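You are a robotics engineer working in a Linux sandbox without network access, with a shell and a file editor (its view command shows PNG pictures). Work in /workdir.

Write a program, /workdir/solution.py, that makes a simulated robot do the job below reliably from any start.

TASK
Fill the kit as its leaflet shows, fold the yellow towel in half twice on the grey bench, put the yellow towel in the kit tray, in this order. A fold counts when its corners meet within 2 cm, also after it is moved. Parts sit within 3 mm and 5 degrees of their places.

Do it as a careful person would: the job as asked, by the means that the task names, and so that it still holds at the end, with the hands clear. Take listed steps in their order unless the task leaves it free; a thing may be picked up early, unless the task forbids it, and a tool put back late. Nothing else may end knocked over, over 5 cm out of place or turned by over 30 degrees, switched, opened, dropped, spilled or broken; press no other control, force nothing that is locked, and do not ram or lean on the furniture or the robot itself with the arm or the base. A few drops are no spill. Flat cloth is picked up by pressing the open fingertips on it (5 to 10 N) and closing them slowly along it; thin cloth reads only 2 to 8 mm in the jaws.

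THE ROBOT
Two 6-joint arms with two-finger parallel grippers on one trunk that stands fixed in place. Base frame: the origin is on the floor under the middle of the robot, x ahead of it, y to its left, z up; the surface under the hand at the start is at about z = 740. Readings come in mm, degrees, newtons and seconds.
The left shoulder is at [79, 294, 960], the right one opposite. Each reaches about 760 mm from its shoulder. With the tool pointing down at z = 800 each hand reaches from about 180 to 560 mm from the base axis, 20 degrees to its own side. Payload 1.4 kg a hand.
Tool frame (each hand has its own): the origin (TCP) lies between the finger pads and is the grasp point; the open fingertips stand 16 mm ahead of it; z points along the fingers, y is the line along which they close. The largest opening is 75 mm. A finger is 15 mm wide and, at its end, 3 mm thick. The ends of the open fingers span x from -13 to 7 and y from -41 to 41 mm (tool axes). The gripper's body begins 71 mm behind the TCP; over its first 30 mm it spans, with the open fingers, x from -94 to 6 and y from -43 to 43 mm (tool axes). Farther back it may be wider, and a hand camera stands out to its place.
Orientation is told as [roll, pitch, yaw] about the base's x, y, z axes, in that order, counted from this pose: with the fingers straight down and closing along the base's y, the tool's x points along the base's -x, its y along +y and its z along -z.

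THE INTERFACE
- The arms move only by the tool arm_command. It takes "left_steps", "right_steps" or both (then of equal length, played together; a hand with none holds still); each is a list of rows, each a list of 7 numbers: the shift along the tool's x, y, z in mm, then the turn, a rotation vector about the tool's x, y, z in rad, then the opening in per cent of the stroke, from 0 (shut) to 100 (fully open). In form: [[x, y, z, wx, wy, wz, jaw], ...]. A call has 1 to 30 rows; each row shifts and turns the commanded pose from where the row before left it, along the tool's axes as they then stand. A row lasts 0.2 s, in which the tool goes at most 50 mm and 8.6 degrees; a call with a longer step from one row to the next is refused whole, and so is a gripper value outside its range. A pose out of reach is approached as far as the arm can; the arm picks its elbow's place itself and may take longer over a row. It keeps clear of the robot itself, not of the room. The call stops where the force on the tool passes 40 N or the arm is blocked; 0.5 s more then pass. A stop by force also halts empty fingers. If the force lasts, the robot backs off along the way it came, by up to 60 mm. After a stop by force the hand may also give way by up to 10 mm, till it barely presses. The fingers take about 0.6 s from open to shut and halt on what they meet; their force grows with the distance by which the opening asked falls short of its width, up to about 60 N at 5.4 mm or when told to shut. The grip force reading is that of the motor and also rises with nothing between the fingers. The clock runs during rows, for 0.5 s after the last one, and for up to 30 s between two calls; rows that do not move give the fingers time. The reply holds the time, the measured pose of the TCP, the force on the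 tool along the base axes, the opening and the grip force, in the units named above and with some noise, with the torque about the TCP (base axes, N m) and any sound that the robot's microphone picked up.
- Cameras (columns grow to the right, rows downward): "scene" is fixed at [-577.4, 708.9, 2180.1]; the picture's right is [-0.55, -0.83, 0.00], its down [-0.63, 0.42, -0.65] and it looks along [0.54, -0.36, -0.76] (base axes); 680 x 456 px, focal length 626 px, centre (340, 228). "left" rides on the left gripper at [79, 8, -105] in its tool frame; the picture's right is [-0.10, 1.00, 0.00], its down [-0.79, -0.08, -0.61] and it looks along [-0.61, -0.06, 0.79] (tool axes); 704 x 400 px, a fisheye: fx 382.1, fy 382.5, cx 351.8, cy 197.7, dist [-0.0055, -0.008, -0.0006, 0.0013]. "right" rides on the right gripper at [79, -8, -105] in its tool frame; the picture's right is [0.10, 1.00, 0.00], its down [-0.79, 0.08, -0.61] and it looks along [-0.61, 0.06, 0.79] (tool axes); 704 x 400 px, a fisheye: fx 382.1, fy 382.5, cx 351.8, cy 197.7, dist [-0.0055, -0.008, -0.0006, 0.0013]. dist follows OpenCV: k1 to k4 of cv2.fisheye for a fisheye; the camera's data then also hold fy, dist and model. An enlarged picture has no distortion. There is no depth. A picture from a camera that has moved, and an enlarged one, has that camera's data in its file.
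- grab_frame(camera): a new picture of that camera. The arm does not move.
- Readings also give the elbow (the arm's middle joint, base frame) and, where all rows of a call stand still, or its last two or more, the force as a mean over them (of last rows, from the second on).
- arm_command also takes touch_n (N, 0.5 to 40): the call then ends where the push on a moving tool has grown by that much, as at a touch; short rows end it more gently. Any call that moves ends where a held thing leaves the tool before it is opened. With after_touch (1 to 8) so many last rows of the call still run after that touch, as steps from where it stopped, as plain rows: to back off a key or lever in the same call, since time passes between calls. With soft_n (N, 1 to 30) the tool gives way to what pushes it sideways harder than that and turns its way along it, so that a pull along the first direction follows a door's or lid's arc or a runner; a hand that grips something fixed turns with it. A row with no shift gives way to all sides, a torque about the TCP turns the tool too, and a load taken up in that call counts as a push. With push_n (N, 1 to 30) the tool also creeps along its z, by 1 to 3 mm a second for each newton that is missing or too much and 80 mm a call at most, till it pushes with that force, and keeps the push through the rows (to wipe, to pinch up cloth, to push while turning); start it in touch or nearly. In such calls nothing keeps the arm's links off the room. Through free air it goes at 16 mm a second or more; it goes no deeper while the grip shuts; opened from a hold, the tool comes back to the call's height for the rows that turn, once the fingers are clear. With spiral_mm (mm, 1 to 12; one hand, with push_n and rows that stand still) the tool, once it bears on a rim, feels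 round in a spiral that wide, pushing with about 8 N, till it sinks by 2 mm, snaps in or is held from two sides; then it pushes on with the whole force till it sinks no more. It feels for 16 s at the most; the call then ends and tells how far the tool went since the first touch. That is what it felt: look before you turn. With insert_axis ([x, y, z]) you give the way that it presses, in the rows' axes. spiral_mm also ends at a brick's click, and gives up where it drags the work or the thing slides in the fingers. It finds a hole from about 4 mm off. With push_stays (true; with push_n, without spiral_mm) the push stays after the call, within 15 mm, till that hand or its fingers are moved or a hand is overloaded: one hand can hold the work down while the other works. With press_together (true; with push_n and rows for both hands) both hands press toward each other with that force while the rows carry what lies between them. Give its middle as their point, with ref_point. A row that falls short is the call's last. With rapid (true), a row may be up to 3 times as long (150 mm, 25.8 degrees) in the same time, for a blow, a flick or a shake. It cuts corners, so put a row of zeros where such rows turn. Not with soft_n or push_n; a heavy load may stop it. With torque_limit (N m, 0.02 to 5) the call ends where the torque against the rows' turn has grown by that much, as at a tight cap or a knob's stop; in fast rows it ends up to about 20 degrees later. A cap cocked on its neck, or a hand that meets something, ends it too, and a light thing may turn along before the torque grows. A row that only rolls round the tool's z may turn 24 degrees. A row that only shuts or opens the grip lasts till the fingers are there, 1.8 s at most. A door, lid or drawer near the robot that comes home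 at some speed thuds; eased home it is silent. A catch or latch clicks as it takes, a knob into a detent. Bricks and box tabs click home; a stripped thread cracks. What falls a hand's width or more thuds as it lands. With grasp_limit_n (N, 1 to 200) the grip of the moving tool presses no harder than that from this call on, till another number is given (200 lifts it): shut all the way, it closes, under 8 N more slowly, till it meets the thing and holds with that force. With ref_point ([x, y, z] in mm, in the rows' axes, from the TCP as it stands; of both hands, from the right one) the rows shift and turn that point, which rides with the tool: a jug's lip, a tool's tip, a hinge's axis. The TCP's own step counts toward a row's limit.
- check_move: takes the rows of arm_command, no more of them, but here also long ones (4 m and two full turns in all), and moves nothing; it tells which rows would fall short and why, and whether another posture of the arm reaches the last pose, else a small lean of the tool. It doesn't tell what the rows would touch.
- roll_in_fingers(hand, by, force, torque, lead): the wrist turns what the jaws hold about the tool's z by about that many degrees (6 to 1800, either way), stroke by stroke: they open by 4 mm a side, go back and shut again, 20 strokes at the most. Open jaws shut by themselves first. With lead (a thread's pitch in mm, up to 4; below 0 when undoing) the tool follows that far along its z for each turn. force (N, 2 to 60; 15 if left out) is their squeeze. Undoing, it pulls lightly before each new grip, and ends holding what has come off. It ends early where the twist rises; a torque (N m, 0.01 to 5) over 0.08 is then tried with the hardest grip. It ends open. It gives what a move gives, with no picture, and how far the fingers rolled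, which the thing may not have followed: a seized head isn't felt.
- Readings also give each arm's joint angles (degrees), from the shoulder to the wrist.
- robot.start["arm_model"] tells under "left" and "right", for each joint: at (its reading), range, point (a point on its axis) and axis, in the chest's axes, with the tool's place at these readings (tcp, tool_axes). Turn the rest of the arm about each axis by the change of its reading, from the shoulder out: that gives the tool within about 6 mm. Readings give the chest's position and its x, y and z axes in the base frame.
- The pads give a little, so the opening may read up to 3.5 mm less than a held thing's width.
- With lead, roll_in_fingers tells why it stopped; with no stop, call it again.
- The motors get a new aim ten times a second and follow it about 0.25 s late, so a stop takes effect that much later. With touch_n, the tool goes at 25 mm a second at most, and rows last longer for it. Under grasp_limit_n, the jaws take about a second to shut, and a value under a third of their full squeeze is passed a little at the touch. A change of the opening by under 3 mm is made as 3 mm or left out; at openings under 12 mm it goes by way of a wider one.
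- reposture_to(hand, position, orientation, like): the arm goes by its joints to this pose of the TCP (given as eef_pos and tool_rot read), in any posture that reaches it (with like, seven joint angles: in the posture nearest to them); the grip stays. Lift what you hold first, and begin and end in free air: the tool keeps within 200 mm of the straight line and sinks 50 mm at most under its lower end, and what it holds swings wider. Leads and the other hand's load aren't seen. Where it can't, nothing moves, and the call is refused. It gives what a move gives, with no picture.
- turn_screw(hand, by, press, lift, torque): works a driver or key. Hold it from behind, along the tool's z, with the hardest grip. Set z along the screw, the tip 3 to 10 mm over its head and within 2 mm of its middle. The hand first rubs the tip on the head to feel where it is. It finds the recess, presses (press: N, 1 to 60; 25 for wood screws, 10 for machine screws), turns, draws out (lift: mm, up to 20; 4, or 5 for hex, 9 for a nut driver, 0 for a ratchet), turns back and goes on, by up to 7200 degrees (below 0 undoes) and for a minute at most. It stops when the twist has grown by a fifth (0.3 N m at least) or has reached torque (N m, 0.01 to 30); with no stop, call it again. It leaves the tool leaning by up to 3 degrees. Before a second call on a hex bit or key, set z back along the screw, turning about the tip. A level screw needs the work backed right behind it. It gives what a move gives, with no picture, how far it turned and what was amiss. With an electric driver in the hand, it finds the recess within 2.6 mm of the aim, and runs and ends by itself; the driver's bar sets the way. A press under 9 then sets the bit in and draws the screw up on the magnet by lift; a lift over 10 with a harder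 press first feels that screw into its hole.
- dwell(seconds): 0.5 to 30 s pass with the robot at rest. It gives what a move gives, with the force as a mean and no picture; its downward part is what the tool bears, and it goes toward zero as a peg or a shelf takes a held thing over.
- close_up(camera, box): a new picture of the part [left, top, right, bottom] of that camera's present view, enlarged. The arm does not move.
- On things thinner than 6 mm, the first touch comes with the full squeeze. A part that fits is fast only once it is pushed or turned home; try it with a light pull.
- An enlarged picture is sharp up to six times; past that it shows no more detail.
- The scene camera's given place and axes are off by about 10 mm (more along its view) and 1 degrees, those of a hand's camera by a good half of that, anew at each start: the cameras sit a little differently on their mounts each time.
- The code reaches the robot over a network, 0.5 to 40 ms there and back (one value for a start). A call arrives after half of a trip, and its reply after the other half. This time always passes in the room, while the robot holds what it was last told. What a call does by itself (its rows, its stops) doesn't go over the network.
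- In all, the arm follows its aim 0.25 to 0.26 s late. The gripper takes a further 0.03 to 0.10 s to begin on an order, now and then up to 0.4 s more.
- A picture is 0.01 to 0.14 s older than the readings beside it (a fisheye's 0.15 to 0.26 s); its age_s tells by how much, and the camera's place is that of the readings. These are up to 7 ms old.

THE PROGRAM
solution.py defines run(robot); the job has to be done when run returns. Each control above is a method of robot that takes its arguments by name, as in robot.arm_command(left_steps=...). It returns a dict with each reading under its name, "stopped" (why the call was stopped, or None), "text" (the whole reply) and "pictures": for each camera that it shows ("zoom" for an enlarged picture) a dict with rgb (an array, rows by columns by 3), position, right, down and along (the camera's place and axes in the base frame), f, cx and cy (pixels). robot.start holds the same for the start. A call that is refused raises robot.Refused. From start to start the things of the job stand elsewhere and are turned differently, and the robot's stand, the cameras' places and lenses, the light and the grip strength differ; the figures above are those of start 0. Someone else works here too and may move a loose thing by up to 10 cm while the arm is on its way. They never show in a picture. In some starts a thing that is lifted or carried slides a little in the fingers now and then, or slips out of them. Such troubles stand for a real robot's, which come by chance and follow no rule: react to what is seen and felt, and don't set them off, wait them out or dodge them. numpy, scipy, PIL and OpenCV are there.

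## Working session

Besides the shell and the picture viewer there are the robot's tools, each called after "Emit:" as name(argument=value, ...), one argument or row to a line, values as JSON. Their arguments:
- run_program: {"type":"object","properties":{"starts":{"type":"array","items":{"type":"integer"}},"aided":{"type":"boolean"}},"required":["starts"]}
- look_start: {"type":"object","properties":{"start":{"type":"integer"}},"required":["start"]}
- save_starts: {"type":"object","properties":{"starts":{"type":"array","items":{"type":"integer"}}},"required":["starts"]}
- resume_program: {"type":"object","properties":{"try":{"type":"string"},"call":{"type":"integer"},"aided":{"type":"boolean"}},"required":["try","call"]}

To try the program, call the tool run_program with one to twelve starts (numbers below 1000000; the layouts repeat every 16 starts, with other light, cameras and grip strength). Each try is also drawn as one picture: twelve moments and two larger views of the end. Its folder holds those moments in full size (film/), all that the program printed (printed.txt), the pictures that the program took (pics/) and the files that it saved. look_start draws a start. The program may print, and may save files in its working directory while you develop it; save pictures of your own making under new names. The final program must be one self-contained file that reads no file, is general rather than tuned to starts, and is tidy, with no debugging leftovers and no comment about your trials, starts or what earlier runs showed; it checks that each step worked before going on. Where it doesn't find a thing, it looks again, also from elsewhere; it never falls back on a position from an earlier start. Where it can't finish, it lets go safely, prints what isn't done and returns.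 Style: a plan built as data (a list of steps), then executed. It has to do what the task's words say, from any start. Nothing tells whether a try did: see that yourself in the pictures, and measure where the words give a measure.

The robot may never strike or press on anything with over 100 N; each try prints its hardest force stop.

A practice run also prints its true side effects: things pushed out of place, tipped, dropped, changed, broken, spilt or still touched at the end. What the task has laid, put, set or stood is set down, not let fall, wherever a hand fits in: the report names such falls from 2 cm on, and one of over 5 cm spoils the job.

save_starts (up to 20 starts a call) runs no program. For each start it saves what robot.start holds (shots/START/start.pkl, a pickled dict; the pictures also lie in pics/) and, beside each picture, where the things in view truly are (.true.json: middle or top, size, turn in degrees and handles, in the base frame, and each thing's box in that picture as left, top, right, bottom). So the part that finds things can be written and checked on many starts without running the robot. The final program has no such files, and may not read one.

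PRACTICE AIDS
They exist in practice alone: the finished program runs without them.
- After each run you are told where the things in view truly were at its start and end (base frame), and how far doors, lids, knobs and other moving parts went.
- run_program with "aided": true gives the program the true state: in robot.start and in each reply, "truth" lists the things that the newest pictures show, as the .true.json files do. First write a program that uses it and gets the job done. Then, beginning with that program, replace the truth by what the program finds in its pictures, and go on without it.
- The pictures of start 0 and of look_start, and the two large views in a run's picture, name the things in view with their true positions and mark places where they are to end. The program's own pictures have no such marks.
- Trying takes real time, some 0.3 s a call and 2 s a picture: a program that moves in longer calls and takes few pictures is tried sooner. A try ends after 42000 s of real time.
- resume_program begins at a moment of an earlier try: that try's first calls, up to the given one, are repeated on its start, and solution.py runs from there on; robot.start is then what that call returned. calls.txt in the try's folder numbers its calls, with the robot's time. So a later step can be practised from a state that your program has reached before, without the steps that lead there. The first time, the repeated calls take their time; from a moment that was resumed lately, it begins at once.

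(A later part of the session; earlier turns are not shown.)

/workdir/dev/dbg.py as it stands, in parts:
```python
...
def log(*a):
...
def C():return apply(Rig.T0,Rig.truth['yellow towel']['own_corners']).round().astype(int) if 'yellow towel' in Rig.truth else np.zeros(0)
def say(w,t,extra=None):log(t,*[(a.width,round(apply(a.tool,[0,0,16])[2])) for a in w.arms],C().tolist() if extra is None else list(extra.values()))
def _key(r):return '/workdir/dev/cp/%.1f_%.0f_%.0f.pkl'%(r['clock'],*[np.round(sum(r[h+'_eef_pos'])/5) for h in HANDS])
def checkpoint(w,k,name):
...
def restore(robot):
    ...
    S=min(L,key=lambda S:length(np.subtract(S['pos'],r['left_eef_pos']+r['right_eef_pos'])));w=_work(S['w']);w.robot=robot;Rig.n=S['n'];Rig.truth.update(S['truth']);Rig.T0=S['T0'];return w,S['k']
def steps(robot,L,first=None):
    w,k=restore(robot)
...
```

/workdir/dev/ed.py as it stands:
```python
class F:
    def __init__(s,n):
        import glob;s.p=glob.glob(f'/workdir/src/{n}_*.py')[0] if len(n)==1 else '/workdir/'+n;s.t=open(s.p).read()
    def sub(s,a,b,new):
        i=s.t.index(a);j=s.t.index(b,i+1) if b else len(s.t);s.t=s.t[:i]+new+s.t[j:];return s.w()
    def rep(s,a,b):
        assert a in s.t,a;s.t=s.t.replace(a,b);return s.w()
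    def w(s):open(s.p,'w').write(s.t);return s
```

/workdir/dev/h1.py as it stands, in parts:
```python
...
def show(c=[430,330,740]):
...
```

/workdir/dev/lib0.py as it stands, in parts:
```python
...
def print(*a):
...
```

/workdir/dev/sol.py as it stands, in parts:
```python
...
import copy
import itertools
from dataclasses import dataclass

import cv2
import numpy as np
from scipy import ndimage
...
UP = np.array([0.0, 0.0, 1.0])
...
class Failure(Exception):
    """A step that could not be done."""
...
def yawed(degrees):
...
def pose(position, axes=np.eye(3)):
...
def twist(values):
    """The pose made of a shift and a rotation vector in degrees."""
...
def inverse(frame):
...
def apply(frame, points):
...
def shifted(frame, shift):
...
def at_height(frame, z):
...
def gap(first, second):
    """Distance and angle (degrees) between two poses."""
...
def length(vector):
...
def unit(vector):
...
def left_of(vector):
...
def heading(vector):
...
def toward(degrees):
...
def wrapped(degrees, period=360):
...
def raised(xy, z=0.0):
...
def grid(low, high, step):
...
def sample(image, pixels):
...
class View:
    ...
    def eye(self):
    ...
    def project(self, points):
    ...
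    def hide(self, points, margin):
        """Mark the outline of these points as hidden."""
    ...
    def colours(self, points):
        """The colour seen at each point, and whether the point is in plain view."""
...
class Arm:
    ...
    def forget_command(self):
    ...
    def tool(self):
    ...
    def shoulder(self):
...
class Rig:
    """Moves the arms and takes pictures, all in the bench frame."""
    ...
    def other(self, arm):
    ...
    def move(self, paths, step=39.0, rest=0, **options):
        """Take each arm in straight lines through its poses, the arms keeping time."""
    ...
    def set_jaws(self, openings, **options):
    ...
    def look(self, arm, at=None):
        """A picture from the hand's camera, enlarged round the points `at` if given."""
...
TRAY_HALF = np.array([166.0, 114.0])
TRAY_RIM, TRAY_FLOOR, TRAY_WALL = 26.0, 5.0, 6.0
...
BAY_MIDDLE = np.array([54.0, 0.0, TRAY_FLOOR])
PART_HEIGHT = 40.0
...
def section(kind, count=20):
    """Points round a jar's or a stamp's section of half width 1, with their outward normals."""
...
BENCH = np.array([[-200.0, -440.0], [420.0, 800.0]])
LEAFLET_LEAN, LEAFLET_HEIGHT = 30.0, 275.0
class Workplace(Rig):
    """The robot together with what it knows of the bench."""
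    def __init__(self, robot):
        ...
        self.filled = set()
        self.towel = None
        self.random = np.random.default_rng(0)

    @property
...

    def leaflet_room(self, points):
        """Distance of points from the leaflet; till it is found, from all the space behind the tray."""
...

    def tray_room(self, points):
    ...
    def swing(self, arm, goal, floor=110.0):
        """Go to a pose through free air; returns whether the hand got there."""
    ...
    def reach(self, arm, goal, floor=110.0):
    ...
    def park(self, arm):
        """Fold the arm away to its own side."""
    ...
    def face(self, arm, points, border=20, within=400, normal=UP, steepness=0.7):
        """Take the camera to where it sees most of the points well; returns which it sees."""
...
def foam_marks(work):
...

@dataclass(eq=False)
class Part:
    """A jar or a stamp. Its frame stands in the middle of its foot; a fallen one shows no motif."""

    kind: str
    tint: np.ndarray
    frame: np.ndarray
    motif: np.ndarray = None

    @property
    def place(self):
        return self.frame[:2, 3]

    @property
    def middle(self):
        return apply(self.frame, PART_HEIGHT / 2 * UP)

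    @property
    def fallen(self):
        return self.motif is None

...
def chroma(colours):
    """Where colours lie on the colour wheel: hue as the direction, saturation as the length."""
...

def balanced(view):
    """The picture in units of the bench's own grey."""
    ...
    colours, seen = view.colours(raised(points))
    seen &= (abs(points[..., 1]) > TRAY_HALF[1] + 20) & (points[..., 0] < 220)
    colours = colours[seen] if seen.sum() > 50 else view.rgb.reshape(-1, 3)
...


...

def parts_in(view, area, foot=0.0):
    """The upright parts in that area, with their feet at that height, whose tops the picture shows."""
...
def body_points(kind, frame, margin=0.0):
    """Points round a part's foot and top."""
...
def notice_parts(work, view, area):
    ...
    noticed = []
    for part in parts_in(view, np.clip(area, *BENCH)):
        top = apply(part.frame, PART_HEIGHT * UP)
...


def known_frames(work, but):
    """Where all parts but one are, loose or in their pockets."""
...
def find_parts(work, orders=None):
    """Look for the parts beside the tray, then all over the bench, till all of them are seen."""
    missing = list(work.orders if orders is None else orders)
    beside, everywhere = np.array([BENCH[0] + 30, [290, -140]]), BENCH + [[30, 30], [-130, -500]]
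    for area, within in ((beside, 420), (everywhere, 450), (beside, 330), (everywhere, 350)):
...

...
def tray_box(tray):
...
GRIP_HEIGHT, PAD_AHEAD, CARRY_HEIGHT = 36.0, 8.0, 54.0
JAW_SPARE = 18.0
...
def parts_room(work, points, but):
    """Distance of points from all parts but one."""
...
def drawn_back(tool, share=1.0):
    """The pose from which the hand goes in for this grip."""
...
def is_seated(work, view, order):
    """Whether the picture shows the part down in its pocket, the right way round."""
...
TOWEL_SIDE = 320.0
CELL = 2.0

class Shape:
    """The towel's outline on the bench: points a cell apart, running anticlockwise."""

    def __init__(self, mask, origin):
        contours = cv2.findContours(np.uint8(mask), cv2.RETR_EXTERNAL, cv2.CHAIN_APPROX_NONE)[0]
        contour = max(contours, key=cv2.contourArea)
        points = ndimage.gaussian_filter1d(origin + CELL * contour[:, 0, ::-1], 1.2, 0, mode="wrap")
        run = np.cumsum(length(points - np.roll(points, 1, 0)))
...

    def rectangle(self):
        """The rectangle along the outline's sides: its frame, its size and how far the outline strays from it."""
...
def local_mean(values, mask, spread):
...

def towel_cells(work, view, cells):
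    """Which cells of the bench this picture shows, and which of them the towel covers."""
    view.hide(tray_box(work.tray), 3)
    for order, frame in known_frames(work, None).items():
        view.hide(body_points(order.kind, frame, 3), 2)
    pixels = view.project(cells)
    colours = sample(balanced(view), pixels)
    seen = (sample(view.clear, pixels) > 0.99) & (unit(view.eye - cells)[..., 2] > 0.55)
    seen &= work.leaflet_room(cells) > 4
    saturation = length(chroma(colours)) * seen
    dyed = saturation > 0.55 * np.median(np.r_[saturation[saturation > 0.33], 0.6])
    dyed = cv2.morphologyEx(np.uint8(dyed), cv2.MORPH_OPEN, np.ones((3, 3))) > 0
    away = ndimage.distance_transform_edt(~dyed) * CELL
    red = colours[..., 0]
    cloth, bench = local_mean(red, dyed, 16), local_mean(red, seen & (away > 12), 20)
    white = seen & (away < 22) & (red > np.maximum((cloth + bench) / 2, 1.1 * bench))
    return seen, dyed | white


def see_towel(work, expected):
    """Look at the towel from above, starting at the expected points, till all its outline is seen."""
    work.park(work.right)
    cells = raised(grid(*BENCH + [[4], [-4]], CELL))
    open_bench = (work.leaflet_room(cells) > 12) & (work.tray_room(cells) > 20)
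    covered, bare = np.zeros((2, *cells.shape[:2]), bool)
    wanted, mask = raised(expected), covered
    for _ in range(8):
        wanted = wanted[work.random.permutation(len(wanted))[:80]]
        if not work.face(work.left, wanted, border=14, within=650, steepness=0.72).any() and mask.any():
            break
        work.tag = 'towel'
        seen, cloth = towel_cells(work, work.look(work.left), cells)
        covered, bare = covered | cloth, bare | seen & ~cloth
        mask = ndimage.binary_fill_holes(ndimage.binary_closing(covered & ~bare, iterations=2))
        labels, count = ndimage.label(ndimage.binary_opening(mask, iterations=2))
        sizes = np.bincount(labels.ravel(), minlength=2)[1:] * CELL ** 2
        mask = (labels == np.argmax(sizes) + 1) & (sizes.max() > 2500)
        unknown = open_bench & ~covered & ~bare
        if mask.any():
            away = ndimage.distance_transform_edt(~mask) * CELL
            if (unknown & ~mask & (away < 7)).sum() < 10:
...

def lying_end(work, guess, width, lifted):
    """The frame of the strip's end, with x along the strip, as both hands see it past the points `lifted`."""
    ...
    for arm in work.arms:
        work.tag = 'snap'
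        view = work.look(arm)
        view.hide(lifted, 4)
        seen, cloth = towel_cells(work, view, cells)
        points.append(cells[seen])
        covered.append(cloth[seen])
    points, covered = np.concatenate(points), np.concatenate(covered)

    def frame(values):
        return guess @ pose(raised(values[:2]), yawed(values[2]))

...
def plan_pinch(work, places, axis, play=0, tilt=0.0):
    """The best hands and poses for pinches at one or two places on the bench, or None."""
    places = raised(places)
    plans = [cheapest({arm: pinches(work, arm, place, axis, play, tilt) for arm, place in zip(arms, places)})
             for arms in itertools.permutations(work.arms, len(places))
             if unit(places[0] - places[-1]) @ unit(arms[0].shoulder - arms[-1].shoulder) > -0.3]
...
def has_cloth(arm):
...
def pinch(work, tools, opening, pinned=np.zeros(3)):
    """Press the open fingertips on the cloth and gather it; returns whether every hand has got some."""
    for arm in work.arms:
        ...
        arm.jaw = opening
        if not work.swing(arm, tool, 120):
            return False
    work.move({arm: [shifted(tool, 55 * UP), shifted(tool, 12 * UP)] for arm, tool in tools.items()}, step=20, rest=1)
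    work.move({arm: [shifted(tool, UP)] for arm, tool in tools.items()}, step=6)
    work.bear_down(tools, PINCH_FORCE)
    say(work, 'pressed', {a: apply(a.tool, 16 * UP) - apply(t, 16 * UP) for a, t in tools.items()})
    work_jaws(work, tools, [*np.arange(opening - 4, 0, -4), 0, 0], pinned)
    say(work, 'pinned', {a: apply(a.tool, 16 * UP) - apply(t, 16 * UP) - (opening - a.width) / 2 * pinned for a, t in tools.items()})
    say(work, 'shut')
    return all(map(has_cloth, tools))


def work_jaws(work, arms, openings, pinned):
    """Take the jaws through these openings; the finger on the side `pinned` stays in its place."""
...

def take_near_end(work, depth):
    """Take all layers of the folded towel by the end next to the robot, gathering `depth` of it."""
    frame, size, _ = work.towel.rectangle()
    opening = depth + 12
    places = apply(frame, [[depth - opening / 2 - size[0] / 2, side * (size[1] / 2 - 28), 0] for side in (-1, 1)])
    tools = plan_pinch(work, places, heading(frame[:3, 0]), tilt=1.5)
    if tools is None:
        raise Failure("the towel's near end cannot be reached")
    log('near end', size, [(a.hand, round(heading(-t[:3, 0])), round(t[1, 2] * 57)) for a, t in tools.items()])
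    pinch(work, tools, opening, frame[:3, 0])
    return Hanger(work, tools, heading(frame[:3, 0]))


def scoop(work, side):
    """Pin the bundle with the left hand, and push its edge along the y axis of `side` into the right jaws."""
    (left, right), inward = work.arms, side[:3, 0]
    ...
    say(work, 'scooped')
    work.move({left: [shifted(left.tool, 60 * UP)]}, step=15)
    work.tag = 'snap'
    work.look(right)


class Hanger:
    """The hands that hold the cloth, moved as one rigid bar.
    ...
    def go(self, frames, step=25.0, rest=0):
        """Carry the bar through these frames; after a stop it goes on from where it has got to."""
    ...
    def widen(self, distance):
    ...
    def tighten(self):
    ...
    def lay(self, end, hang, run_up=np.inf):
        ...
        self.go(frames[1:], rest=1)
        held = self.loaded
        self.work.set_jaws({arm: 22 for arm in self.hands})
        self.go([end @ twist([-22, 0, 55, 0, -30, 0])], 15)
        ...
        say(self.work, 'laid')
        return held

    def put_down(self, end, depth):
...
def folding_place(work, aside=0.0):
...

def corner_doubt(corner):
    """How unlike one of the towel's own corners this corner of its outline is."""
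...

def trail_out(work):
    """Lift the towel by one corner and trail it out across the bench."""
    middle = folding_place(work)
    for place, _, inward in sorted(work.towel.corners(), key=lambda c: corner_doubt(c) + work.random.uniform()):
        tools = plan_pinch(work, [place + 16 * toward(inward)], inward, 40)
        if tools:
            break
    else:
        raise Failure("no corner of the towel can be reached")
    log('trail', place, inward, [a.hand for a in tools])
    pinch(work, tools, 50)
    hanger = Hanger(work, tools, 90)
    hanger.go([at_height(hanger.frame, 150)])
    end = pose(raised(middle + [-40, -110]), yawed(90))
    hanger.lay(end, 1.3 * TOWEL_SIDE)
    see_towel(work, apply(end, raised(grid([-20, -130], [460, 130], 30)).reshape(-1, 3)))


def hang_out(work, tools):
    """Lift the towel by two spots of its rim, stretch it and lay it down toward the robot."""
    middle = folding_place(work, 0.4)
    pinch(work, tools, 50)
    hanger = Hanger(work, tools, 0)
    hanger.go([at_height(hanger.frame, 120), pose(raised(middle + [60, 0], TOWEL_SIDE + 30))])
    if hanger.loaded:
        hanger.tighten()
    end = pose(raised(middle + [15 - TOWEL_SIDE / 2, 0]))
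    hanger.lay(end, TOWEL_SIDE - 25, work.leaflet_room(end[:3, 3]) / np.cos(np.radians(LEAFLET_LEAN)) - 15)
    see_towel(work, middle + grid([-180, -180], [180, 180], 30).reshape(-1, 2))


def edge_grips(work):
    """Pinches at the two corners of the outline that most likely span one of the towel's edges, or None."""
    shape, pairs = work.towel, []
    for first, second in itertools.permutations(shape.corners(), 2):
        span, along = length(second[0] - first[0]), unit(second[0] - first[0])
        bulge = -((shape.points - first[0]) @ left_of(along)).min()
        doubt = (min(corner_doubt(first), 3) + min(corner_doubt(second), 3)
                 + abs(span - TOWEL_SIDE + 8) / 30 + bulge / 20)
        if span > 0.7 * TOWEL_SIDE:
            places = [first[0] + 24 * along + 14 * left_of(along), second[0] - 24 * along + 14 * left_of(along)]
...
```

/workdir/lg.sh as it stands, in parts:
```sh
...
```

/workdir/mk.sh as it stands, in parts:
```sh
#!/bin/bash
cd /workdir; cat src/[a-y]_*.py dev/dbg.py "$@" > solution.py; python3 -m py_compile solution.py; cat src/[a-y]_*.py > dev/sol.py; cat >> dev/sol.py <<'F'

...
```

Emit:
resume_program(
  try="067_start12",
  call=267,
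  aided=true,
)

```text
start 12: the program ran to its end; ended at 567 s after 23 calls; force stops 0; side effects: none; picture: runs/069_start12/film.png
truly, at the start (base frame, mm): red plum stamp middle [544.0, -384.0, 760.0], turned -145.0 degrees; blue wave stamp middle [236.0, -366.0, 760.0], turned -152.0 degrees; green pine stamp middle [437.0, -390.0, 760.0], turned 10.0 degrees; purple iris stamp middle [486.0, -334.0, 760.0], turned -20.0 degrees; red ink jar middle [313.0, -261.0, 760.0], turned 162.0 degrees; blue ink jar middle [334.0, -370.0, 760.0], turned -70.0 degrees; green ink jar middle [480.0, -277.0, 760.0], turned 2.0 degrees; yellow towel middle [368.0, 324.0, 759.0], its own corners [[394.0, 341.0, 741.0], [380.0, 239.0, 746.0], [397.0, 271.0, 793.0], [275.0, 432.0, 741.0]], 26% lying open; grey bench top [535.0, 80.0, 740.0], turned 90.0 degrees; kit tray top [449.0, -105.0, 745.0], turned 90.0 degrees; kit tray middle [395.0, -105.0, 753.0], turned -90.0 degrees
truly, at the end (base frame, mm): red plum stamp middle [266.0, -317.0, 765.0], turned -91.0 degrees; blue wave stamp middle [265.0, -369.0, 765.0], turned -91.0 degrees; green pine stamp middle [263.0, -421.0, 765.0], turned -91.0 degrees; purple iris stamp middle [262.0, -475.0, 765.0], turned -91.0 degrees; red ink jar middle [316.0, -333.0, 765.0], turned -127.0 degrees; blue ink jar middle [314.0, -396.0, 765.0], turned -86.0 degrees; green ink jar middle [314.0, -462.0, 765.0], turned -45.0 degrees; yellow towel middle [457.0, -407.0, 751.0], its own corners [[528.0, -327.0, 747.0], [532.0, -328.0, 751.0], [523.0, -332.0, 753.0], [522.0, -324.0, 746.0]], 25% lying open; grey bench top [535.0, 80.0, 740.0], turned 90.0 degrees; kit tray top [454.0, -399.0, 745.0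], turned 89.0 degrees; kit tray middle [400.0, -398.0, 753.0], turned -91.0 degrees
```

```bash
cd /workdir && ./lg.sh; cd dev; python3 vz.py . 120 .8 6 999
```

```text
274: push [0.7 7.4 -0.1]
275: push [0.3 34. 0.9]
276: scooped 0.0, 4 6.1, 8 [[119, 174, 2], [124, 173, 9], [114, 168, 9], [119, 167, 1]]
279: CP next 14 take_bundle t 539.7 85
280: wall 0.0, 62 6.0, 73 [[137, -41, 3], [142, -43, 4], [132, -49, 6], [135, -43, 1]]
281: 130, 82 0.0, 62 6.0, 86 [[132, -126, 2], [138, -128, 3], [128, -134, 6], [130, -128, 1]]
282: 75, 90 0.0, 62 6.0, 95 [[139, -203, 7], [144, -205, 11], [134, -210, 12], [135, -198, 6]]
283: 35, 75 0.0, 62 5.8, 79 [[136, -221, 7], [141, -223, 10], [132, -229, 12], [131, -217, 6]]
284: 0, 10 0.0, 62 5.8, 23 [[132, -223, 7], [137, -224, 11], [129, -228, 13], [127, -220, 6]]
285: open 0.0, 62 33.8, 20 [[133, -222, 7], [137, -223, 11], [128, -226, 13], [127, -219, 6]]
289: end 0.0, 198 33.8, 388 [[133, -222, 7], [137, -223, 11], [128, -227, 13], [127, -219, 6]]
290: CP next 15 stow_towel t 566.6 149
290: real time 149
```

View /workdir/dev/v.png

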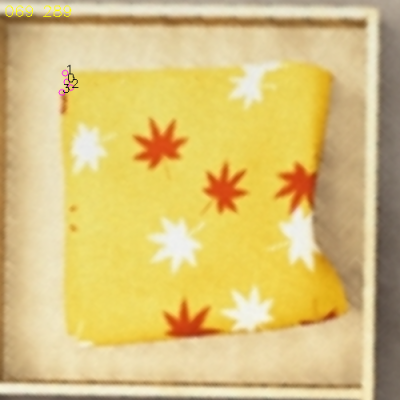

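```bash
cd /workdir/dev && cat > t17.py <<'E'
from sol import *
for run,c in (('061_start12',285),('063_start12',281),('069_start12',290)):
    w=cp(run,c);v=[x for x in views(run) if x['n']<c][-1]['view'];im=balanced(v)
    cells=apply(w.tray,raised(grid([-52,-108],[160,108],2),5));col=sample(im,v.project(cells));s=length(chroma(col))
    print(run,np.histogram(s,np.arange(0,1,.07))[0]//10)
import glob,os
for run in sorted(os.listdir('../runs'))[20:52:2]:
    try:V=views(run)
    except Exception:continue
    S=[];T=[]
    for x in V:
        v=x['view']
        if v.rgb.shape[1]!=704:continue
        if x['tag']=='towel':
            s=length(chroma(balanced(v)))*v.clear;T.append(np.percentile(s[s>.33],60) if (s>.33).any() else 0);continue
        cells=raised(grid([-40,-100],[150,100],6),5);ok=v.colours(cells)[1]
        if ok.mean()>.7 and len(S)<6:S.append(np.percentile(length(chroma(sample(balanced(v),v.project(cells))))[ok],[50,97]))
    if S:print(run,(np.max(S,0)*100).round(),(np.array(T[:3])*100).round())
E
python3 t17.py
```

```text
061_start12 [112 238 151  55  75 223 146  85  32  23  21   0   0   0]
063_start12 [219 178 116  26  17  20 131 246 127  49  31   0   0   0]
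069_start12 [113 228 187  55  25  55 234 164  38  28  35   0   0   0]
026_start12 [ 8. 27.] []
034_start0 [13. 43.] []
034_start5 [11. 44.] []
035_start12 [11. 35.] []
036_start12 [ 9. 33.] []
037_start14 [17. 44.] []
038_start13 [ 5. 34.] []
038_start7 [24. 65.] []
```

```bash
cd /workdir/dev && python3 - <<'E'
from ed import F
d=F('d')
d.rep('def balanced(view):','def balanced(work, view):').rep("(abs(points[..., 1]) > TRAY_HALF[1] + 20)","(abs(points[..., 1] - work.tray[1, 3]) > TRAY_HALF[1] + 20)")
d.rep("def parts_in(view, area","def parts_in(work, view, area").rep("balanced(view)","balanced(work, view)").rep("in parts_in(view,","in parts_in(work, view,")
k=F('f');k.rep("in parts_in(view,","in parts_in(work, view,")
k.t+='''

def check_kit(work):
    """See that every part sits in its pocket; those that do not count as loose again."""
    doubtful = list(work.orders)
    for within in (400, 330, 290):
        tops = apply(work.tray, raised([order.place for order in doubtful], TRAY_FLOOR + PART_HEIGHT))
        marks = np.vstack([foam_marks(work)[::4], (tops[:, None] + raised(25 * section("jar", 4)[0])).reshape(-1, 3)])
        work.face(work.right, marks, border=30, within=within, steepness=0.8)
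        work.tag = 'kit'
        view = work.look(work.right)
        doubtful = [order for order in doubtful if not is_seated(work, view, order)]
        log('kit', len(doubtful))
        if not doubtful:
            return
    work.filled -= set(doubtful)
    raise Failure(f"{len(doubtful)} of the kit's parts are not in their pockets")
''';k.w()
d=F('d');d.rep("    missing = list(work.orders if orders is None else orders)\n","    missing = [order for order in orders or work.orders if order not in work.filled]\n")
c=F('c');c.rep("        self.towel = None\n","        self.towel = None\n        self.towel_area = raised(grid([-170, 170], [150, 550], 30)).reshape(-1, 3)\n")
c.rep("    def leaflet_room(self",'''    def expect_towel(self, frame, low, high):
        self.towel_area = apply(frame, raised(grid(low, high, 30))).reshape(-1, 3)

    def leaflet_room(self''')
g=F('g')
g.rep("class Shape:",'''@dataclass
class Corner:
    """A corner of an outline: its tip, where its two sides would meet, their angle and the heading that halves it."""

    tip: np.ndarray
    apex: np.ndarray
    angle: float
    inward: float

    @property
    def bluntness(self):
        return float((self.tip - self.apex) @ toward(self.inward))

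    @property
    def doubt(self):
        """How unlike one of the towel's own corners it is."""
        return abs(self.angle - 88) / (15 if self.angle > 88 else 30) + max(self.bluntness - 6, 0) / 5


class Shape:''')
g.rep("def __init__(self, mask, origin):","def __init__(self, mask, origin, convex):")
g.sub("        points = ndimage.gaussian_filter1d(origin","    def rectangle(self)",'''        contour = cv2.convexHull(contour, clockwise=True) if convex else contour
        points = origin + CELL * contour[:, 0, ::-1]
        run = np.cumsum(length(points - np.roll(points, 1, 0)))
        points = [np.interp(np.arange(0, run[-1], CELL), run, axis, period=run[-1]) for axis in points.T]
        self.points = ndimage.gaussian_filter1d(points, 1.2, mode="wrap").T
        self.area = cv2.contourArea(contour) * CELL ** 2

    def corners(self):
        def chord(first, last):
            return unit(np.roll(self.points, -last, 0) - np.roll(self.points, -first, 0))

        bend = wrapped(heading(chord(0, 14)) - heading(chord(-14, 0)))
        corners = []
        for k in np.flatnonzero((bend > 28) & (bend == ndimage.maximum_filter1d(bend, 31, mode="wrap"))):
            near, before, after = np.roll(self.points, 12 - k, 0)[:25], chord(-28, -12)[k], chord(12, 28)[k]
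            angle = 180 - wrapped(heading(after) - heading(before))
            inward = heading(after) + angle / 2
            apex = near[0] + before * np.linalg.lstsq(np.c_[before, after], near[-1] - near[0], rcond=0.1)[0][0]
            corners.append(Corner(near[np.argmin(near @ toward(inward))], apex, angle, inward))
        return corners

    def quadrangle(self):
        """The corners next to those of the outline's rectangle: near right, far right, far left and near left."""
        frame, size, _ = self.rectangle()
        places = apply(frame, raised(size / 2 * [[-1, -1], [1, -1], [1, 1], [-1, 1]]))[:, :2]
        corners = self.corners() or [Corner(place, place, 180, 0) for place in places]
        return [min(corners, key=lambda corner: length(corner.tip - place)) for place in places]

''')
g.sub("def towel_cells","def lying_end",'''def towel_cells(work, view, cells):
    """Which cells of the bench this picture shows, and which of them the towel covers."""
    for order, frame in known_frames(work, None).items():
        view.hide(body_points(order.kind, frame, 3), 2)
    pixels = view.project(cells)
    colours = sample(balanced(work, view), pixels)
    seen = (sample(view.clear, pixels) > 0.99) & (unit(view.eye - cells)[..., 2] > 0.55)
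    seen &= work.leaflet_room(cells) > 4
    view.hide(tray_box(work.tray), 3)
    on_bench = seen & (sample(view.clear, pixels) > 0.99)
    saturation = length(chroma(colours)) * seen
    dyed = on_bench & (saturation > 0.55 * np.median(np.r_[saturation[on_bench & (saturation > 0.33)], 0.6]))
    dyed = cv2.morphologyEx(np.uint8(dyed), cv2.MORPH_OPEN, np.ones((3, 3))) > 0
    away = ndimage.distance_transform_edt(~dyed) * CELL
    red, green, blue = np.moveaxis(colours, -1, 0)
    cloth, bench = local_mean(red, dyed, 16), local_mean(red, on_bench & (away > 12), 20)
    white = on_bench & (away < 22) & (red > np.maximum((cloth + bench) / 2, 1.1 * bench))
    # The tray's wood is yellowish too, but pale where it is lit.
    yellowness = np.maximum(green - blue, red - green) * seen
    in_tray = ~on_bench & (yellowness > 0.62 * np.median(np.r_[yellowness[yellowness > 0.5], [0.8] * 500]))
    return seen, dyed | white | in_tray


def see_towel(work, level=2.0, convex=False):
    """Look at the towel from above, first where it is expected, till all its outline is seen."""
    cells = raised(grid(*BENCH + [[4], [-4]], CELL), level)
    unknown = (work.leaflet_room(cells) > 12) & (parts_room(work, cells, None) > 40)
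    covered, bare, mask = np.zeros((3, *cells.shape[:2]), bool)
    wanted = work.towel_area
    for _ in range(10):
        wanted = wanted[work.random.permutation(len(wanted))[:80]]
        arm = min(work.arms, key=lambda arm: length(wanted.mean(0) + [0, 120, 0] - arm.shoulder))
        work.park(work.other(arm))
        if not work.face(arm, wanted, border=14, within=650, steepness=0.72).any() and mask.any():
            break
        work.tag = 'towel'
        seen, cloth = towel_cells(work, work.look(arm), cells)
        covered, bare, unknown = covered | cloth, bare | seen & ~cloth, unknown & ~seen
        mask = ndimage.binary_fill_holes(ndimage.binary_closing(covered & ~bare, iterations=2))
        labels, _ = ndimage.label(ndimage.binary_opening(mask, iterations=2))
        sizes = np.bincount(labels.ravel(), minlength=2)[1:] * CELL ** 2
        mask = (labels == np.argmax(sizes) + 1) & (sizes.max() > 2500)
        away = ndimage.distance_transform_edt(~mask) * CELL * mask.any()
        if (unknown & ~mask & (away < 7)).sum() < 10:
            break
        wanted = cells[unknown & (away < 70)]
    if not mask.any():
        raise Failure("the towel is nowhere to be seen")
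    work.towel = Shape(mask, cells[0, 0, :2], convex)
    work.towel_area = cells[(away > 10) & (away < 20)]
    VIEWS[-1].update(shape=work.towel.points)
    show(work)


''')
h=F('h')
h.rep('gather it; returns whether every hand has got some."""','gather it."""')
h.rep("""        if not work.swing(arm, tool, 120):
            return False
""","""        work.reach(arm, tool, 120)
""")
h.rep("""    say(work, 'pressed', {a: apply(a.tool, 16 * UP) - apply(t, 16 * UP) for a, t in tools.items()})
""","")
h.rep("    return all(map(has_cloth, tools))\n","""    if not all(map(has_cloth, tools)):
        raise Failure("the fingers did not catch the cloth")
""")
h.rep("""    places = raised(places)
""","""    places = raised(places)
    places[:, 2] = TRAY_FLOOR * (work.tray_room(places + UP) < 0)
""")
h.sub("def take_near_end","def scoop",'''def take_near_end(work, depth):
    """Take both layers of the folded towel by the end next to the robot, gathering `depth` of it."""
    right, _, _, left = (corner.apex for corner in work.towel.quadrangle())
    across, opening = unit(left - right), depth + 12
    along = -left_of(across)
    places = np.array([right + 28 * across, left - 28 * across]) + (depth - opening / 2) * along
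    tools = plan_pinch(work, places, heading(along), tilt=1.5)
    if tools is None:
        raise Failure("the towel's near end cannot be reached")
    log('near end', [(a.hand, round(heading(-t[:3, 0])), round(t[1, 2] * 57)) for a, t in tools.items()])
    pinch(work, tools, opening, raised(along))
    return Hanger(work, tools, 180)


''')
h.rep("""    work.move({left: [shifted(left.tool, 60 * UP)]}, step=15)
    work.tag = 'snap'
    work.look(right)
""","""    work.tag = 'snap'
    behind = apply(side, raised(grid([-6, -24], [18, 24], CELL), 2))
    view = work.look(right)
    left_behind = length(chroma(sample(balanced(work, view), view.project(behind))))[view.colours(behind)[1]] > 0.45
    log('behind', len(left_behind), left_behind.sum())
    if right.width < 3.6 or left_behind.sum() > 0.3 * len(left_behind):
        raise Failure("the fingers did not catch all layers")
    work.move({left: [shifted(left.tool, 60 * UP)]}, step=15)
    return Hanger(work, [right], heading(inward))
""")
h.rep("        held = self.loaded\n","").rep("        return held\n","        self.work.expect_towel(end, [-35, -180], [hang + 45, 180])\n")
f=F('i')
f.sub("def corner_doubt",None,'''def trail_out(work):
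    """Lift the towel by one corner, or failing that anywhere, and trail it out across the bench."""
    shape = work.towel
    corners = sorted(shape.corners(), key=lambda corner: corner.doubt + work.random.uniform())
    spots = [(corner.tip + 16 * toward(corner.inward), corner.inward) for corner in corners]
    spots += [(0.7 * point + 0.3 * shape.points.mean(0), 90) for point in shape.points[::30]]
    tools = next(filter(None, (plan_pinch(work, [place], axis, 40) for place, axis in spots)), None)
    if tools is None:
        raise Failure("the towel cannot be reached")
    log('trail', [(a.hand, t[:2, 3]) for a, t in tools.items()])
    pinch(work, tools, 50)
    hanger = Hanger(work, tools, 90)
    hanger.go([at_height(hanger.frame, 180)])
    hanger.lay(pose(raised(folding_place(work) + [-40, -110]), yawed(90)), 1.3 * TOWEL_SIDE)


def hang_out(work, tools):
    """Lift the towel by two spots of its rim, stretch it and lay it down toward the robot."""
    middle = folding_place(work, 0.4)
    pinch(work, tools, 50)
    hanger = Hanger(work, tools, 0)
    hanger.go([at_height(hanger.frame, 120), pose(raised(middle + [40, 0], TOWEL_SIDE + 30))])
    if hanger.loaded:
        hanger.tighten()
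    end = pose(raised(middle + [15 - TOWEL_SIDE / 2, 0]))
    hanger.lay(end, TOWEL_SIDE - 25, work.leaflet_room(end[:3, 3]) / np.cos(np.radians(LEAFLET_LEAN)) - 15)


def edge_grips(work):
    """Pinches at the two corners of the outline that most likely span one of the towel's edges, or None."""
    shape, pairs = work.towel, []
    if shape.area < 0.36 * TOWEL_SIDE ** 2 and length(np.ptp(shape.points, axis=0)) < 400:
        return None
    for first, second in itertools.permutations(shape.corners(), 2):
        span, along = length(second.tip - first.tip), unit(second.tip - first.tip)
        bulge = -((shape.points - first.tip) @ left_of(along)).min()
        doubt = (min(first.doubt, 3) + min(second.doubt, 3) + abs(span - TOWEL_SIDE + 8) / 30 + bulge / 20
                 + work.random.uniform(0, 0.4))
        if span > 0.7 * TOWEL_SIDE and doubt < 8:
            places = np.array([first.tip + 24 * along, second.tip - 24 * along]) + 14 * left_of(along)
            pairs.append((doubt, places, heading(along) + 90))
    for doubt, places, axis in sorted(pairs, key=lambda pair: pair[0]):
        tools = plan_pinch(work, places, axis, 30)
        log('pair', doubt, places.ravel(), tools is not None)
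        if tools:
            return tools
    return None


def middle_grips(work):
    """Pinches at both ends of the flat towel's middle line, or None."""
    corners = np.array([corner.apex for corner in work.towel.quadrangle()])
    near, far = corners[[0, 3]].mean(0), corners[[1, 2]].mean(0)
    along = unit(far - near)
    return plan_pinch(work, [near + 32 * along, far - 32 * along], heading(along) + 90)


def is_flat(shape):
    _, size, stray = shape.rectangle()
    return size.min() > 0.93 * TOWEL_SIDE and stray < 16 and all(corner.doubt < 1.5 for corner in shape.quadrangle())


def spread_towel(work):
    """Lift the towel and lay it out again till it lies flat, within reach of both hands."""
    for _ in range(8):
        see_towel(work)
        if is_flat(work.towel) and middle_grips(work):
            work.towel_size = work.towel.rectangle()[1]
            return
        tools = edge_grips(work)
        if tools:
            hang_out(work, tools)
        else:
            trail_out(work)
        mark(work)
    raise Failure("the towel does not lie flat yet")


def fold_once(work):
    """Lift the towel by its middle line, so that its halves hang together, and lay it down doubled."""
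    tools, half = middle_grips(work), work.towel_size[1] / 2
    log('fold', [(a.hand, t[:2, 3], round(heading(-t[:3, 0])), round(np.degrees(np.arccos(-t[2, 2])))) for a, t in tools.items()])
    pinch(work, tools, 56)
    hanger = Hanger(work, tools, 90)
    hanger.widen(6)
    hanger.go([at_height(hanger.frame, half + 15)], 18)
    hanger.lay(pose(raised(folding_place(work, 0.5) + [0, -50]), yawed(90)), half - 16)


def fold_again(work):
    """Lift the doubled towel by one end, trail its other end onto the bench, and lay the first on it."""
    size, depth = work.towel.rectangle()[1], 46
    hanger, hang = take_near_end(work, depth), size[0] - depth
    end = pose([work.right.shoulder[0] + 435, folding_place(work)[1], 0], yawed(180))
    hanger.go([hanger.frame @ pose([-60, 0, 150]), end @ pose([-70, 0, hang + 28])], rest=5)
    say(work, 'hung')
    stations = (-62, hang + 11), (60, hang - 27), (100, hang - 52), (160, hang - 132), (110, 98)
    hanger.go([end @ pose([x, 0, z]) for x, z in stations], 20, 2)
    say(work, stations[-1])
    top = apply(hanger.frame, list(itertools.product((-22, 40), np.linspace(-100, 100, 7), (-30, 28))))
    end = lying_end(work, end, size[1], top)
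    hanger.put_down(end @ pose([4, -3, 0]), depth)
    work.expect_towel(end, [-30, -110], [200, 110])


def check_fold(work, parts):
    """See that the towel's outline is what is left of it when its sides are cut into so many parts."""
    see_towel(work, 2.0 * max(parts))
    _, size, stray = work.towel.rectangle()
    excess = size - work.towel_size / parts
    if excess.min() < -14 or excess.max() > 14 or stray > 12:
        raise Failure("the towel's corners do not meet")


def stow_towel(work):
    """Take the folded towel by its creased side and draw it over the tray's wall into the bay."""
    frame, size, _ = work.towel.rectangle()
    hanger = scoop(work, frame @ twist([0, -size[1] / 2, 0, 0, 0, 90]))
    end = work.tray @ pose(BAY_MIDDLE + [0, 38 - size[1] / 2, 0], yawed(90))
    stations = (205, 70, 0), (120, 82, 10), (68, 90, 15), (30, 75, 20), (0, 16, 38)
    hanger.go([hanger.frame @ pose([-30, 0, 45])] + [end @ twist([x, 0, z, 0, tilt, 0]) for x, z, tilt in stations], 15, 1)
    say(work, 'in')
    work_jaws(work, hanger.hands, [14, 24, 34, 42, 42], end[:3, 0])
    hanger.go([end @ twist([-22, 0, 80, 0, 40, 0])], 10)
    work.expect_towel(work.tray, [-70, -120], [170, 180])


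def check_tray(work):
    """See that the towel lies inside the tray's bay, still folded."""
    see_towel(work, TRAY_FLOOR + 5, convex=True)
    _, size, stray = work.towel.rectangle()
    if abs(apply(inverse(work.tray), raised(work.towel.points)) - BAY_MIDDLE).max() > TRAY_HALF[1]:
        raise Failure("the towel is not inside the bay")
    if abs(size - work.towel_size / 2).max() > 18 or stray > 18:
        raise Failure("the towel has come unfolded")


def fetch_tray(work):
    """Slide the tray back to where it was found."""
    if gap(work.tray, np.eye(4))[0] > 12:
        slide_tray(work, np.eye(4))
''')
c=F('c');c.rep("        self.towel = None\n","        self.towel = None\n        self.towel_size = None\n")
open('../src/j_plan.py','w').write('''

# ---------------------------------------------------------------- the plan

def let_go(work):
    """Lower whatever the hands hold, release it and rise clear."""
    for arm in work.arms:
        arm.forget_command()
    laden = [arm for arm in work.arms if arm.jaw == 0 and has_cloth(arm)]
    if laden:
        lowered = {arm: [at_height(arm.tool, min(arm.tool[2, 3], GRIP_HEIGHT - PAD_AHEAD))] for arm in laden}
        work.move(lowered, step=10, touch_n=12)
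        work.set_jaws({arm: arm.width + JAW_SPARE for arm in laden})
    low = [arm for arm in work.arms if arm.tool[2, 3] < 80]
    if low:
        work.move({arm: [drawn_back(arm.tool), at_height(drawn_back(arm.tool), 110)] for arm in low}, step=12)


def clear_hands(work):
    for arm in work.arms:
        work.park(arm)


@dataclass(frozen=True)
class Step:
    """One step of the plan. When it fails, the work is taken up again `back` steps before it."""

    task: str
    action: Callable
    arguments: tuple = ()
    back: int = 0
    tries: int = 2


JOB = [
    Step("find the kit tray", find_tray),
    Step("calibrate the right arm", calibrate_arm, ("right",)),
    Step("calibrate the left arm", calibrate_arm, ("left",)),
    Step("find the leaflet", find_leaflet),
    Step("read the leaflet", read_leaflet, back=1),
    Step("find the kit's parts", find_parts),
    Step("put the ink jars in their pockets", fill_pockets, ("jar",), back=1, tries=3),
    Step("put the stamps in their pockets", fill_pockets, ("stamp",), back=2, tries=3),
    Step("check the kit", check_kit, back=3, tries=3),
    Step("slide the tray aside", make_room),
    Step("spread the towel", spread_towel, tries=8),
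    Step("fold the towel once", fold_once, back=1, tries=5),
    Step("check the first fold", check_fold, ((1, 2),), back=2, tries=6),
    Step("fold the towel again", fold_again, back=1, tries=5),
    Step("check the second fold", check_fold, ((2, 2),), back=4, tries=6),
    Step("put the towel in the tray", stow_towel, back=1, tries=6),
    Step("check the towel in the tray", check_tray, back=6, tries=4),
]
TIDYING = [
    Step("slide the tray back", fetch_tray),
    Step("take the hands clear", clear_hands),
]


def execute(work, plan):
    """Work through the plan; returns the steps that are left undone."""
    position, failures = 0, Counter()
    while position < len(plan):
        step = plan[position]
        try:
            step.action(work, *step.arguments)
            position += 1
        except (Failure, work.robot.Refused) as trouble:
            print(f"Trouble in the step '{step.task}': {trouble}.")
            let_go(work)
            failures[step] += 1
            if failures[step] == step.tries:
                break
            position -= step.back
    return plan[position:]


def run(robot):
    work = Workplace(robot)
    undone = execute(work, JOB) + execute(work, TIDYING)
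    print("Not done: " + "; ".join(step.task for step in undone) if undone else "The job is done.")
''')
F('a').rep("import itertools\nfrom dataclasses import dataclass\n","import itertools\nfrom collections import Counter\nfrom dataclasses import dataclass\nfrom typing import Callable\n")
E
grep -n "calibrate_arm\|HANDS" dbg.py ../src/*.py | head
```

```text
dbg.py:46:        for h in HANDS:calibrate_arm(w,h)
dbg.py:51:def _key(r):return '/workdir/dev/cp/%.1f_%.0f_%.0f.pkl'%(r['clock'],*[np.round(sum(r[h+'_eef_pos'])/5) for h in HANDS])
../src/a_base.py:18:HANDS = ("left", "right")
../src/a_base.py:417:        self.left, self.right = self.arms = [Arm(hand, robot.start) for hand in HANDS]
../src/c_cell.py:155:def calibrate_arm(work, hand, wanted=10):
../src/j_plan.py:37:    Step("calibrate the right arm", calibrate_arm, ("right",)),
../src/j_plan.py:38:    Step("calibrate the left arm", calibrate_arm, ("left",)),
```

```bash
cd /workdir/dev && python3 - <<'E'
from ed import F
F('j').rep('''    Step("calibrate the right arm", calibrate_arm, ("right",)),
    Step("calibrate the left arm", calibrate_arm, ("left",)),
''','''    Step("calibrate the left arm", calibrate_arm, ("left",)),
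    Step("calibrate the right arm", calibrate_arm, ("right",)),
''')
d=F('dev/dbg.py')
d.sub("def say(","def _key","""def CC():
    c=C()
    if not len(c):return ''
    if np.ptp(c[:,:2],axis=0).max()<60:
        c=c[np.argsort(c[:,2],kind='stable')];return f'{c[0].tolist()} {(c[1:]-c[0]).tolist()} SPREAD {length(c[:,None]-c).max():.0f}'.replace(', ',',')
    return str(c.tolist()).replace(', ',',')
def say(w,t,extra=None):log(t,*[(a.width,round(apply(a.tool,[0,0,16])[2])) for a in w.arms],CC() if extra is None else [e.round() for e in extra.values()])
def show(w):
    s=w.towel;f,size,stray=s.rectangle();q=s.quadrangle();p=np.array([c.apex for c in q])
    log('shape',round(s.area/320**2,2),f[:2,3].round(),round(heading(f[:3,0])),size.round(),round(stray),*([length(p-np.roll(p,-1,0)).round(),[f'{c.angle:.0f}/{c.bluntness:.0f}' for c in q]] if stray<30 else []),CC())
def mark(w):checkpoint(w,Rig.k,'mark')
""")
d.sub("def steps(",None,"""def steps(robot,first=None,last=99,fails=99):
    w,k=restore(robot);k=max(k,3) if first is None else first;L=JOB+TIDYING;F=Counter()
    w.__dict__.setdefault('towel_area',raised(grid([-170,170],[150,550],30)).reshape(-1,3));w.__dict__.setdefault('towel_size',np.array([320,335]))
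    while k<min(len(L),last):
        s=L[k];Rig.k=k
        try:s.action(w,*s.arguments);k+=1
        except (Failure,robot.Refused) as e:
            log('FAIL',s.task,e);let_go(w);F[s]+=1;k-=s.back
            if F[s]==s.tries or sum(F.values())>=fails:last=0
        checkpoint(w,k,s.action.__name__)
    return w
""")
E
cd ..; cat > go.sh <<'E'
#!/bin/bash
cd /workdir; printf '@guarded\ndef run(robot):steps(robot,%s)\n' "$1" > dev/m4.py; ./mk.sh dev/m4.py
E
chmod +x go.sh; cat > lg.sh <<'E'
#!/bin/bash
cd /workdir; for r in $(ls runs | tail -${1:-1}); do [ ${1:-1} -gt 1 ] && echo "== $r"; grep -v -E " hold |seated|plan seats| take |refind|'jar'| down 1 |CP next [1-9] ${2:+|$2}" runs/$r/out.txt | sed 's/\.\([] ,]\)/\1/g; s/ ,/,/g' | cut -c1-${3:-190}; done
E
./go.sh fails=2
```

```text
(no output)
```

Emit:
run_program(
  starts=[7],
  aided=true,
)

```text
start 7: the program ran to its end; ended at 563 s after 282 calls; force stops 0; side effects: none; picture: runs/070_start7/film.png
truly, at the start (base frame, mm): red plum stamp middle [451.0, -370.0, 760.0], turned 154.0 degrees; blue wave stamp middle [568.0, -199.0, 760.0], turned -55.0 degrees; green pine stamp middle [654.0, -255.0, 760.0], turned 27.0 degrees; purple iris stamp middle [410.0, -156.0, 760.0], turned -72.0 degrees; red ink jar middle [733.0, -232.0, 760.0], turned -146.0 degrees; blue ink jar middle [547.0, -281.0, 760.0], turned 126.0 degrees; green ink jar middle [435.0, -262.0, 760.0], turned 105.0 degrees; yellow towel middle [435.0, 380.0, 759.0], its own corners [[459.0, 392.0, 741.0], [424.0, 289.0, 741.0], [448.0, 324.0, 782.0], [360.0, 477.0, 741.0]], 24% lying open; grey bench top [635.0, 180.0, 740.0], turned 90.0 degrees; kit tray top [549.0, -5.0, 745.0], turned 90.0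 degrees; kit tray middle [495.0, -5.0, 753.0], turned -90.0 degrees
truly, at the end (base frame, mm): red plum stamp middle [363.0, -226.0, 765.0], turned -90.0 degrees; blue wave stamp middle [362.0, -278.0, 765.0], turned -90.0 degrees; green pine stamp middle [362.0, -330.0, 765.0], turned -90.0 degrees; purple iris stamp middle [361.0, -383.0, 765.0], turned -90.0 degrees; red ink jar middle [414.0, -241.0, 765.0], turned -147.0 degrees; blue ink jar middle [413.0, -304.0, 765.0], turned 170.0 degrees; green ink jar middle [412.0, -369.0, 765.0], turned 29.0 degrees; yellow towel middle [465.0, 65.0, 743.0], its own corners [[373.0, -81.0, 742.0], [621.0, 30.0, 743.0], [615.0, 217.0, 743.0], [302.0, 209.0, 746.0]], 80% lying open; grey bench top [635.0, 180.0, 740.0], turned 90.0 degrees; kit tray top [552.0, -305.0, 745.0], turned 90.0 degrees; kit leaflet middle [834.0, 150.0, 873.0], turned -84.0 degrees; kit tray middle [498.0, -305.0, 753.0], turned -90.0 degrees
```

```bash
cd /workdir && ./lg.sh; cd dev; python3 vs.py 1 4 .7
```

```text
146: plan resting_places 32.00
180: kit 1
182: kit 0
196: CP next 10 make_room t 309.3 352
200: shape 0.24 [-77 394] -43 [200 128] 23 [171 124 216 97] ['137/2', '91/6', '131/1', '84/8'] [[-36,397,1],[-71,294,1],[-47,329,42],[-135,482,1]]
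200: trail ['left', [-48.1, 302.1]]
205: pinned 5.0, 9 29.6, 203 [[2, 5, 9]]
205: shut 5.0, 9 29.6, 203 [[-29,392,2],[-65,293,6],[-49,315,8],[-135,482,1]]
207: hung 4.4, 437 29.6, 203 [[-9,405,224],[-80,412,414],[-53,458,236],[-34,469,137]]
212: laid 22.3, 109 29.6, 203 [[-38,101,1],[-67,-119,6],[-42,154,8],[59,228,1]]
213: CP next 10 mark t 361.6 480
217: shape 0.44 [-7 56] 12 [203 300] 78 [[-38,101,1],[-67,-119,6],[-42,154,8],[59,228,1]]
217: pair 3.63 [-111.4 128.7 -55.8 -88.5] True
221: REACH ['left hand o: row 3 row 3: the arm would meet the other arm; short by 5.0 mm and 0.0 degrees']
224: STOP stopped in row 5 left hand: the held thing left the tool; the commanded pose is now the measured one
225: pinned 3.1, 4 0.0, 62 [[7, 4, 4], [-9, 3, 62]]
225: shut 3.1, 4 0.0, 62 [[-40,102,1],[-76,-114,8],[-60,163,12],[54,228,2]]
225: FAIL spread the towel the fingers did not catch the cloth
229: CP next 10 spread_towel t 402.9 541
230: REACH ['right hand n: row 1 row 1: the arm would meet the other arm; short by 3.0 mm and 0.0 degrees']
231: REACH ['right hand n: row 7 row 7: joint 4 at its end 1 is at the shoulder; short by 8.0 mm and 2.0 degrees']
231: RESYNC 570.38, 141.15
232: RESYNC 21.52, 2.75
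235: shape 0.46 [-6 59] 12 [201 301] 72 [[-38,103,1],[-76,-115,8],[-44,163,9],[61,228,1]]
235: pair 2.26 [-112.5 137.6 -62.6 -88.1] True
242: pinned 2.7, 2 2.5, -1 [[2, 2, 2], [12, -1, -1]]
242: shut 2.7, 2 2.5, -1 [[-39,103,1],[-38,-118,32],[-68,164,20],[56,229,1]]
245: taut 284.94 264.34
246: hung 2.5, 314 2.1, 315 [[169,-25,94],[164,-89,324],[211,200,337],[183,241,117]]
250: laid 21.6, 106 22.1, 107 [[33,-9,1],[-188,-75,6],[-93,192,2],[42,259,2]]
251: CP next 10 mark t 466.1 670
256: shape 0.63 [-60 95] 7 [249 297] 44 [[33,-9,1],[-188,-75,6],[-93,192,2],[42,259,2]]
256: pair 2.82 [54.9 26.1 28 231.1] True
262: pinned 4.2, 0 15.5, 1 [[-3, -7, -5], [-13, -1, 0]]
262: shut 4.2, 0 15.5, 1 [[50,-9,1],[-189,-73,6],[-86,193,3],[26,250,3]]
265: taut 261.90 244.23
266: hung 2.3, 314 2.5, 315 [[211,-71,315],[232,-6,38],[166,213,39],[197,205,323]]
270: laid 22.3, 107 21.6, 105 [[-122,-76,2],[126,35,3],[120,222,3],[-193,214,6]]
271: CP next 10 mark t 534.0 835
276: shape 0.82 [-32 90] 2 [314 264] 27 [312 262 313 261] ['114/1', '92/2', '93/5', '95/4'] [[-122,-76,2],[126,35,3],[120,222,3],[-193,214,6]]
276: pair 1.55 [94.6 206.8 -165.4 196.7] True
279: REACH ['right hand n: row 7 row 7: the arm would meet the other arm; short by 31.0 mm and 6.0 degrees']
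279: RESYNC 166.21, 30.33
280: REACH ['right hand n: row 2 row 2: the arm would meet the other arm; short by 33.0 mm and 6.0 degrees']
280: RESYNC 166.18, 30.33
281: REACH ['right hand n: row 1 row 1: the arm would meet the other arm; short by 17.0 mm and 3.0 degrees']
281: RESYNC 166.18, 30.33
281: FAIL spread the towel the right hand did not get where it was sent
282: CP next 10 spread_towel t 563.4 857
282: real time 857
```

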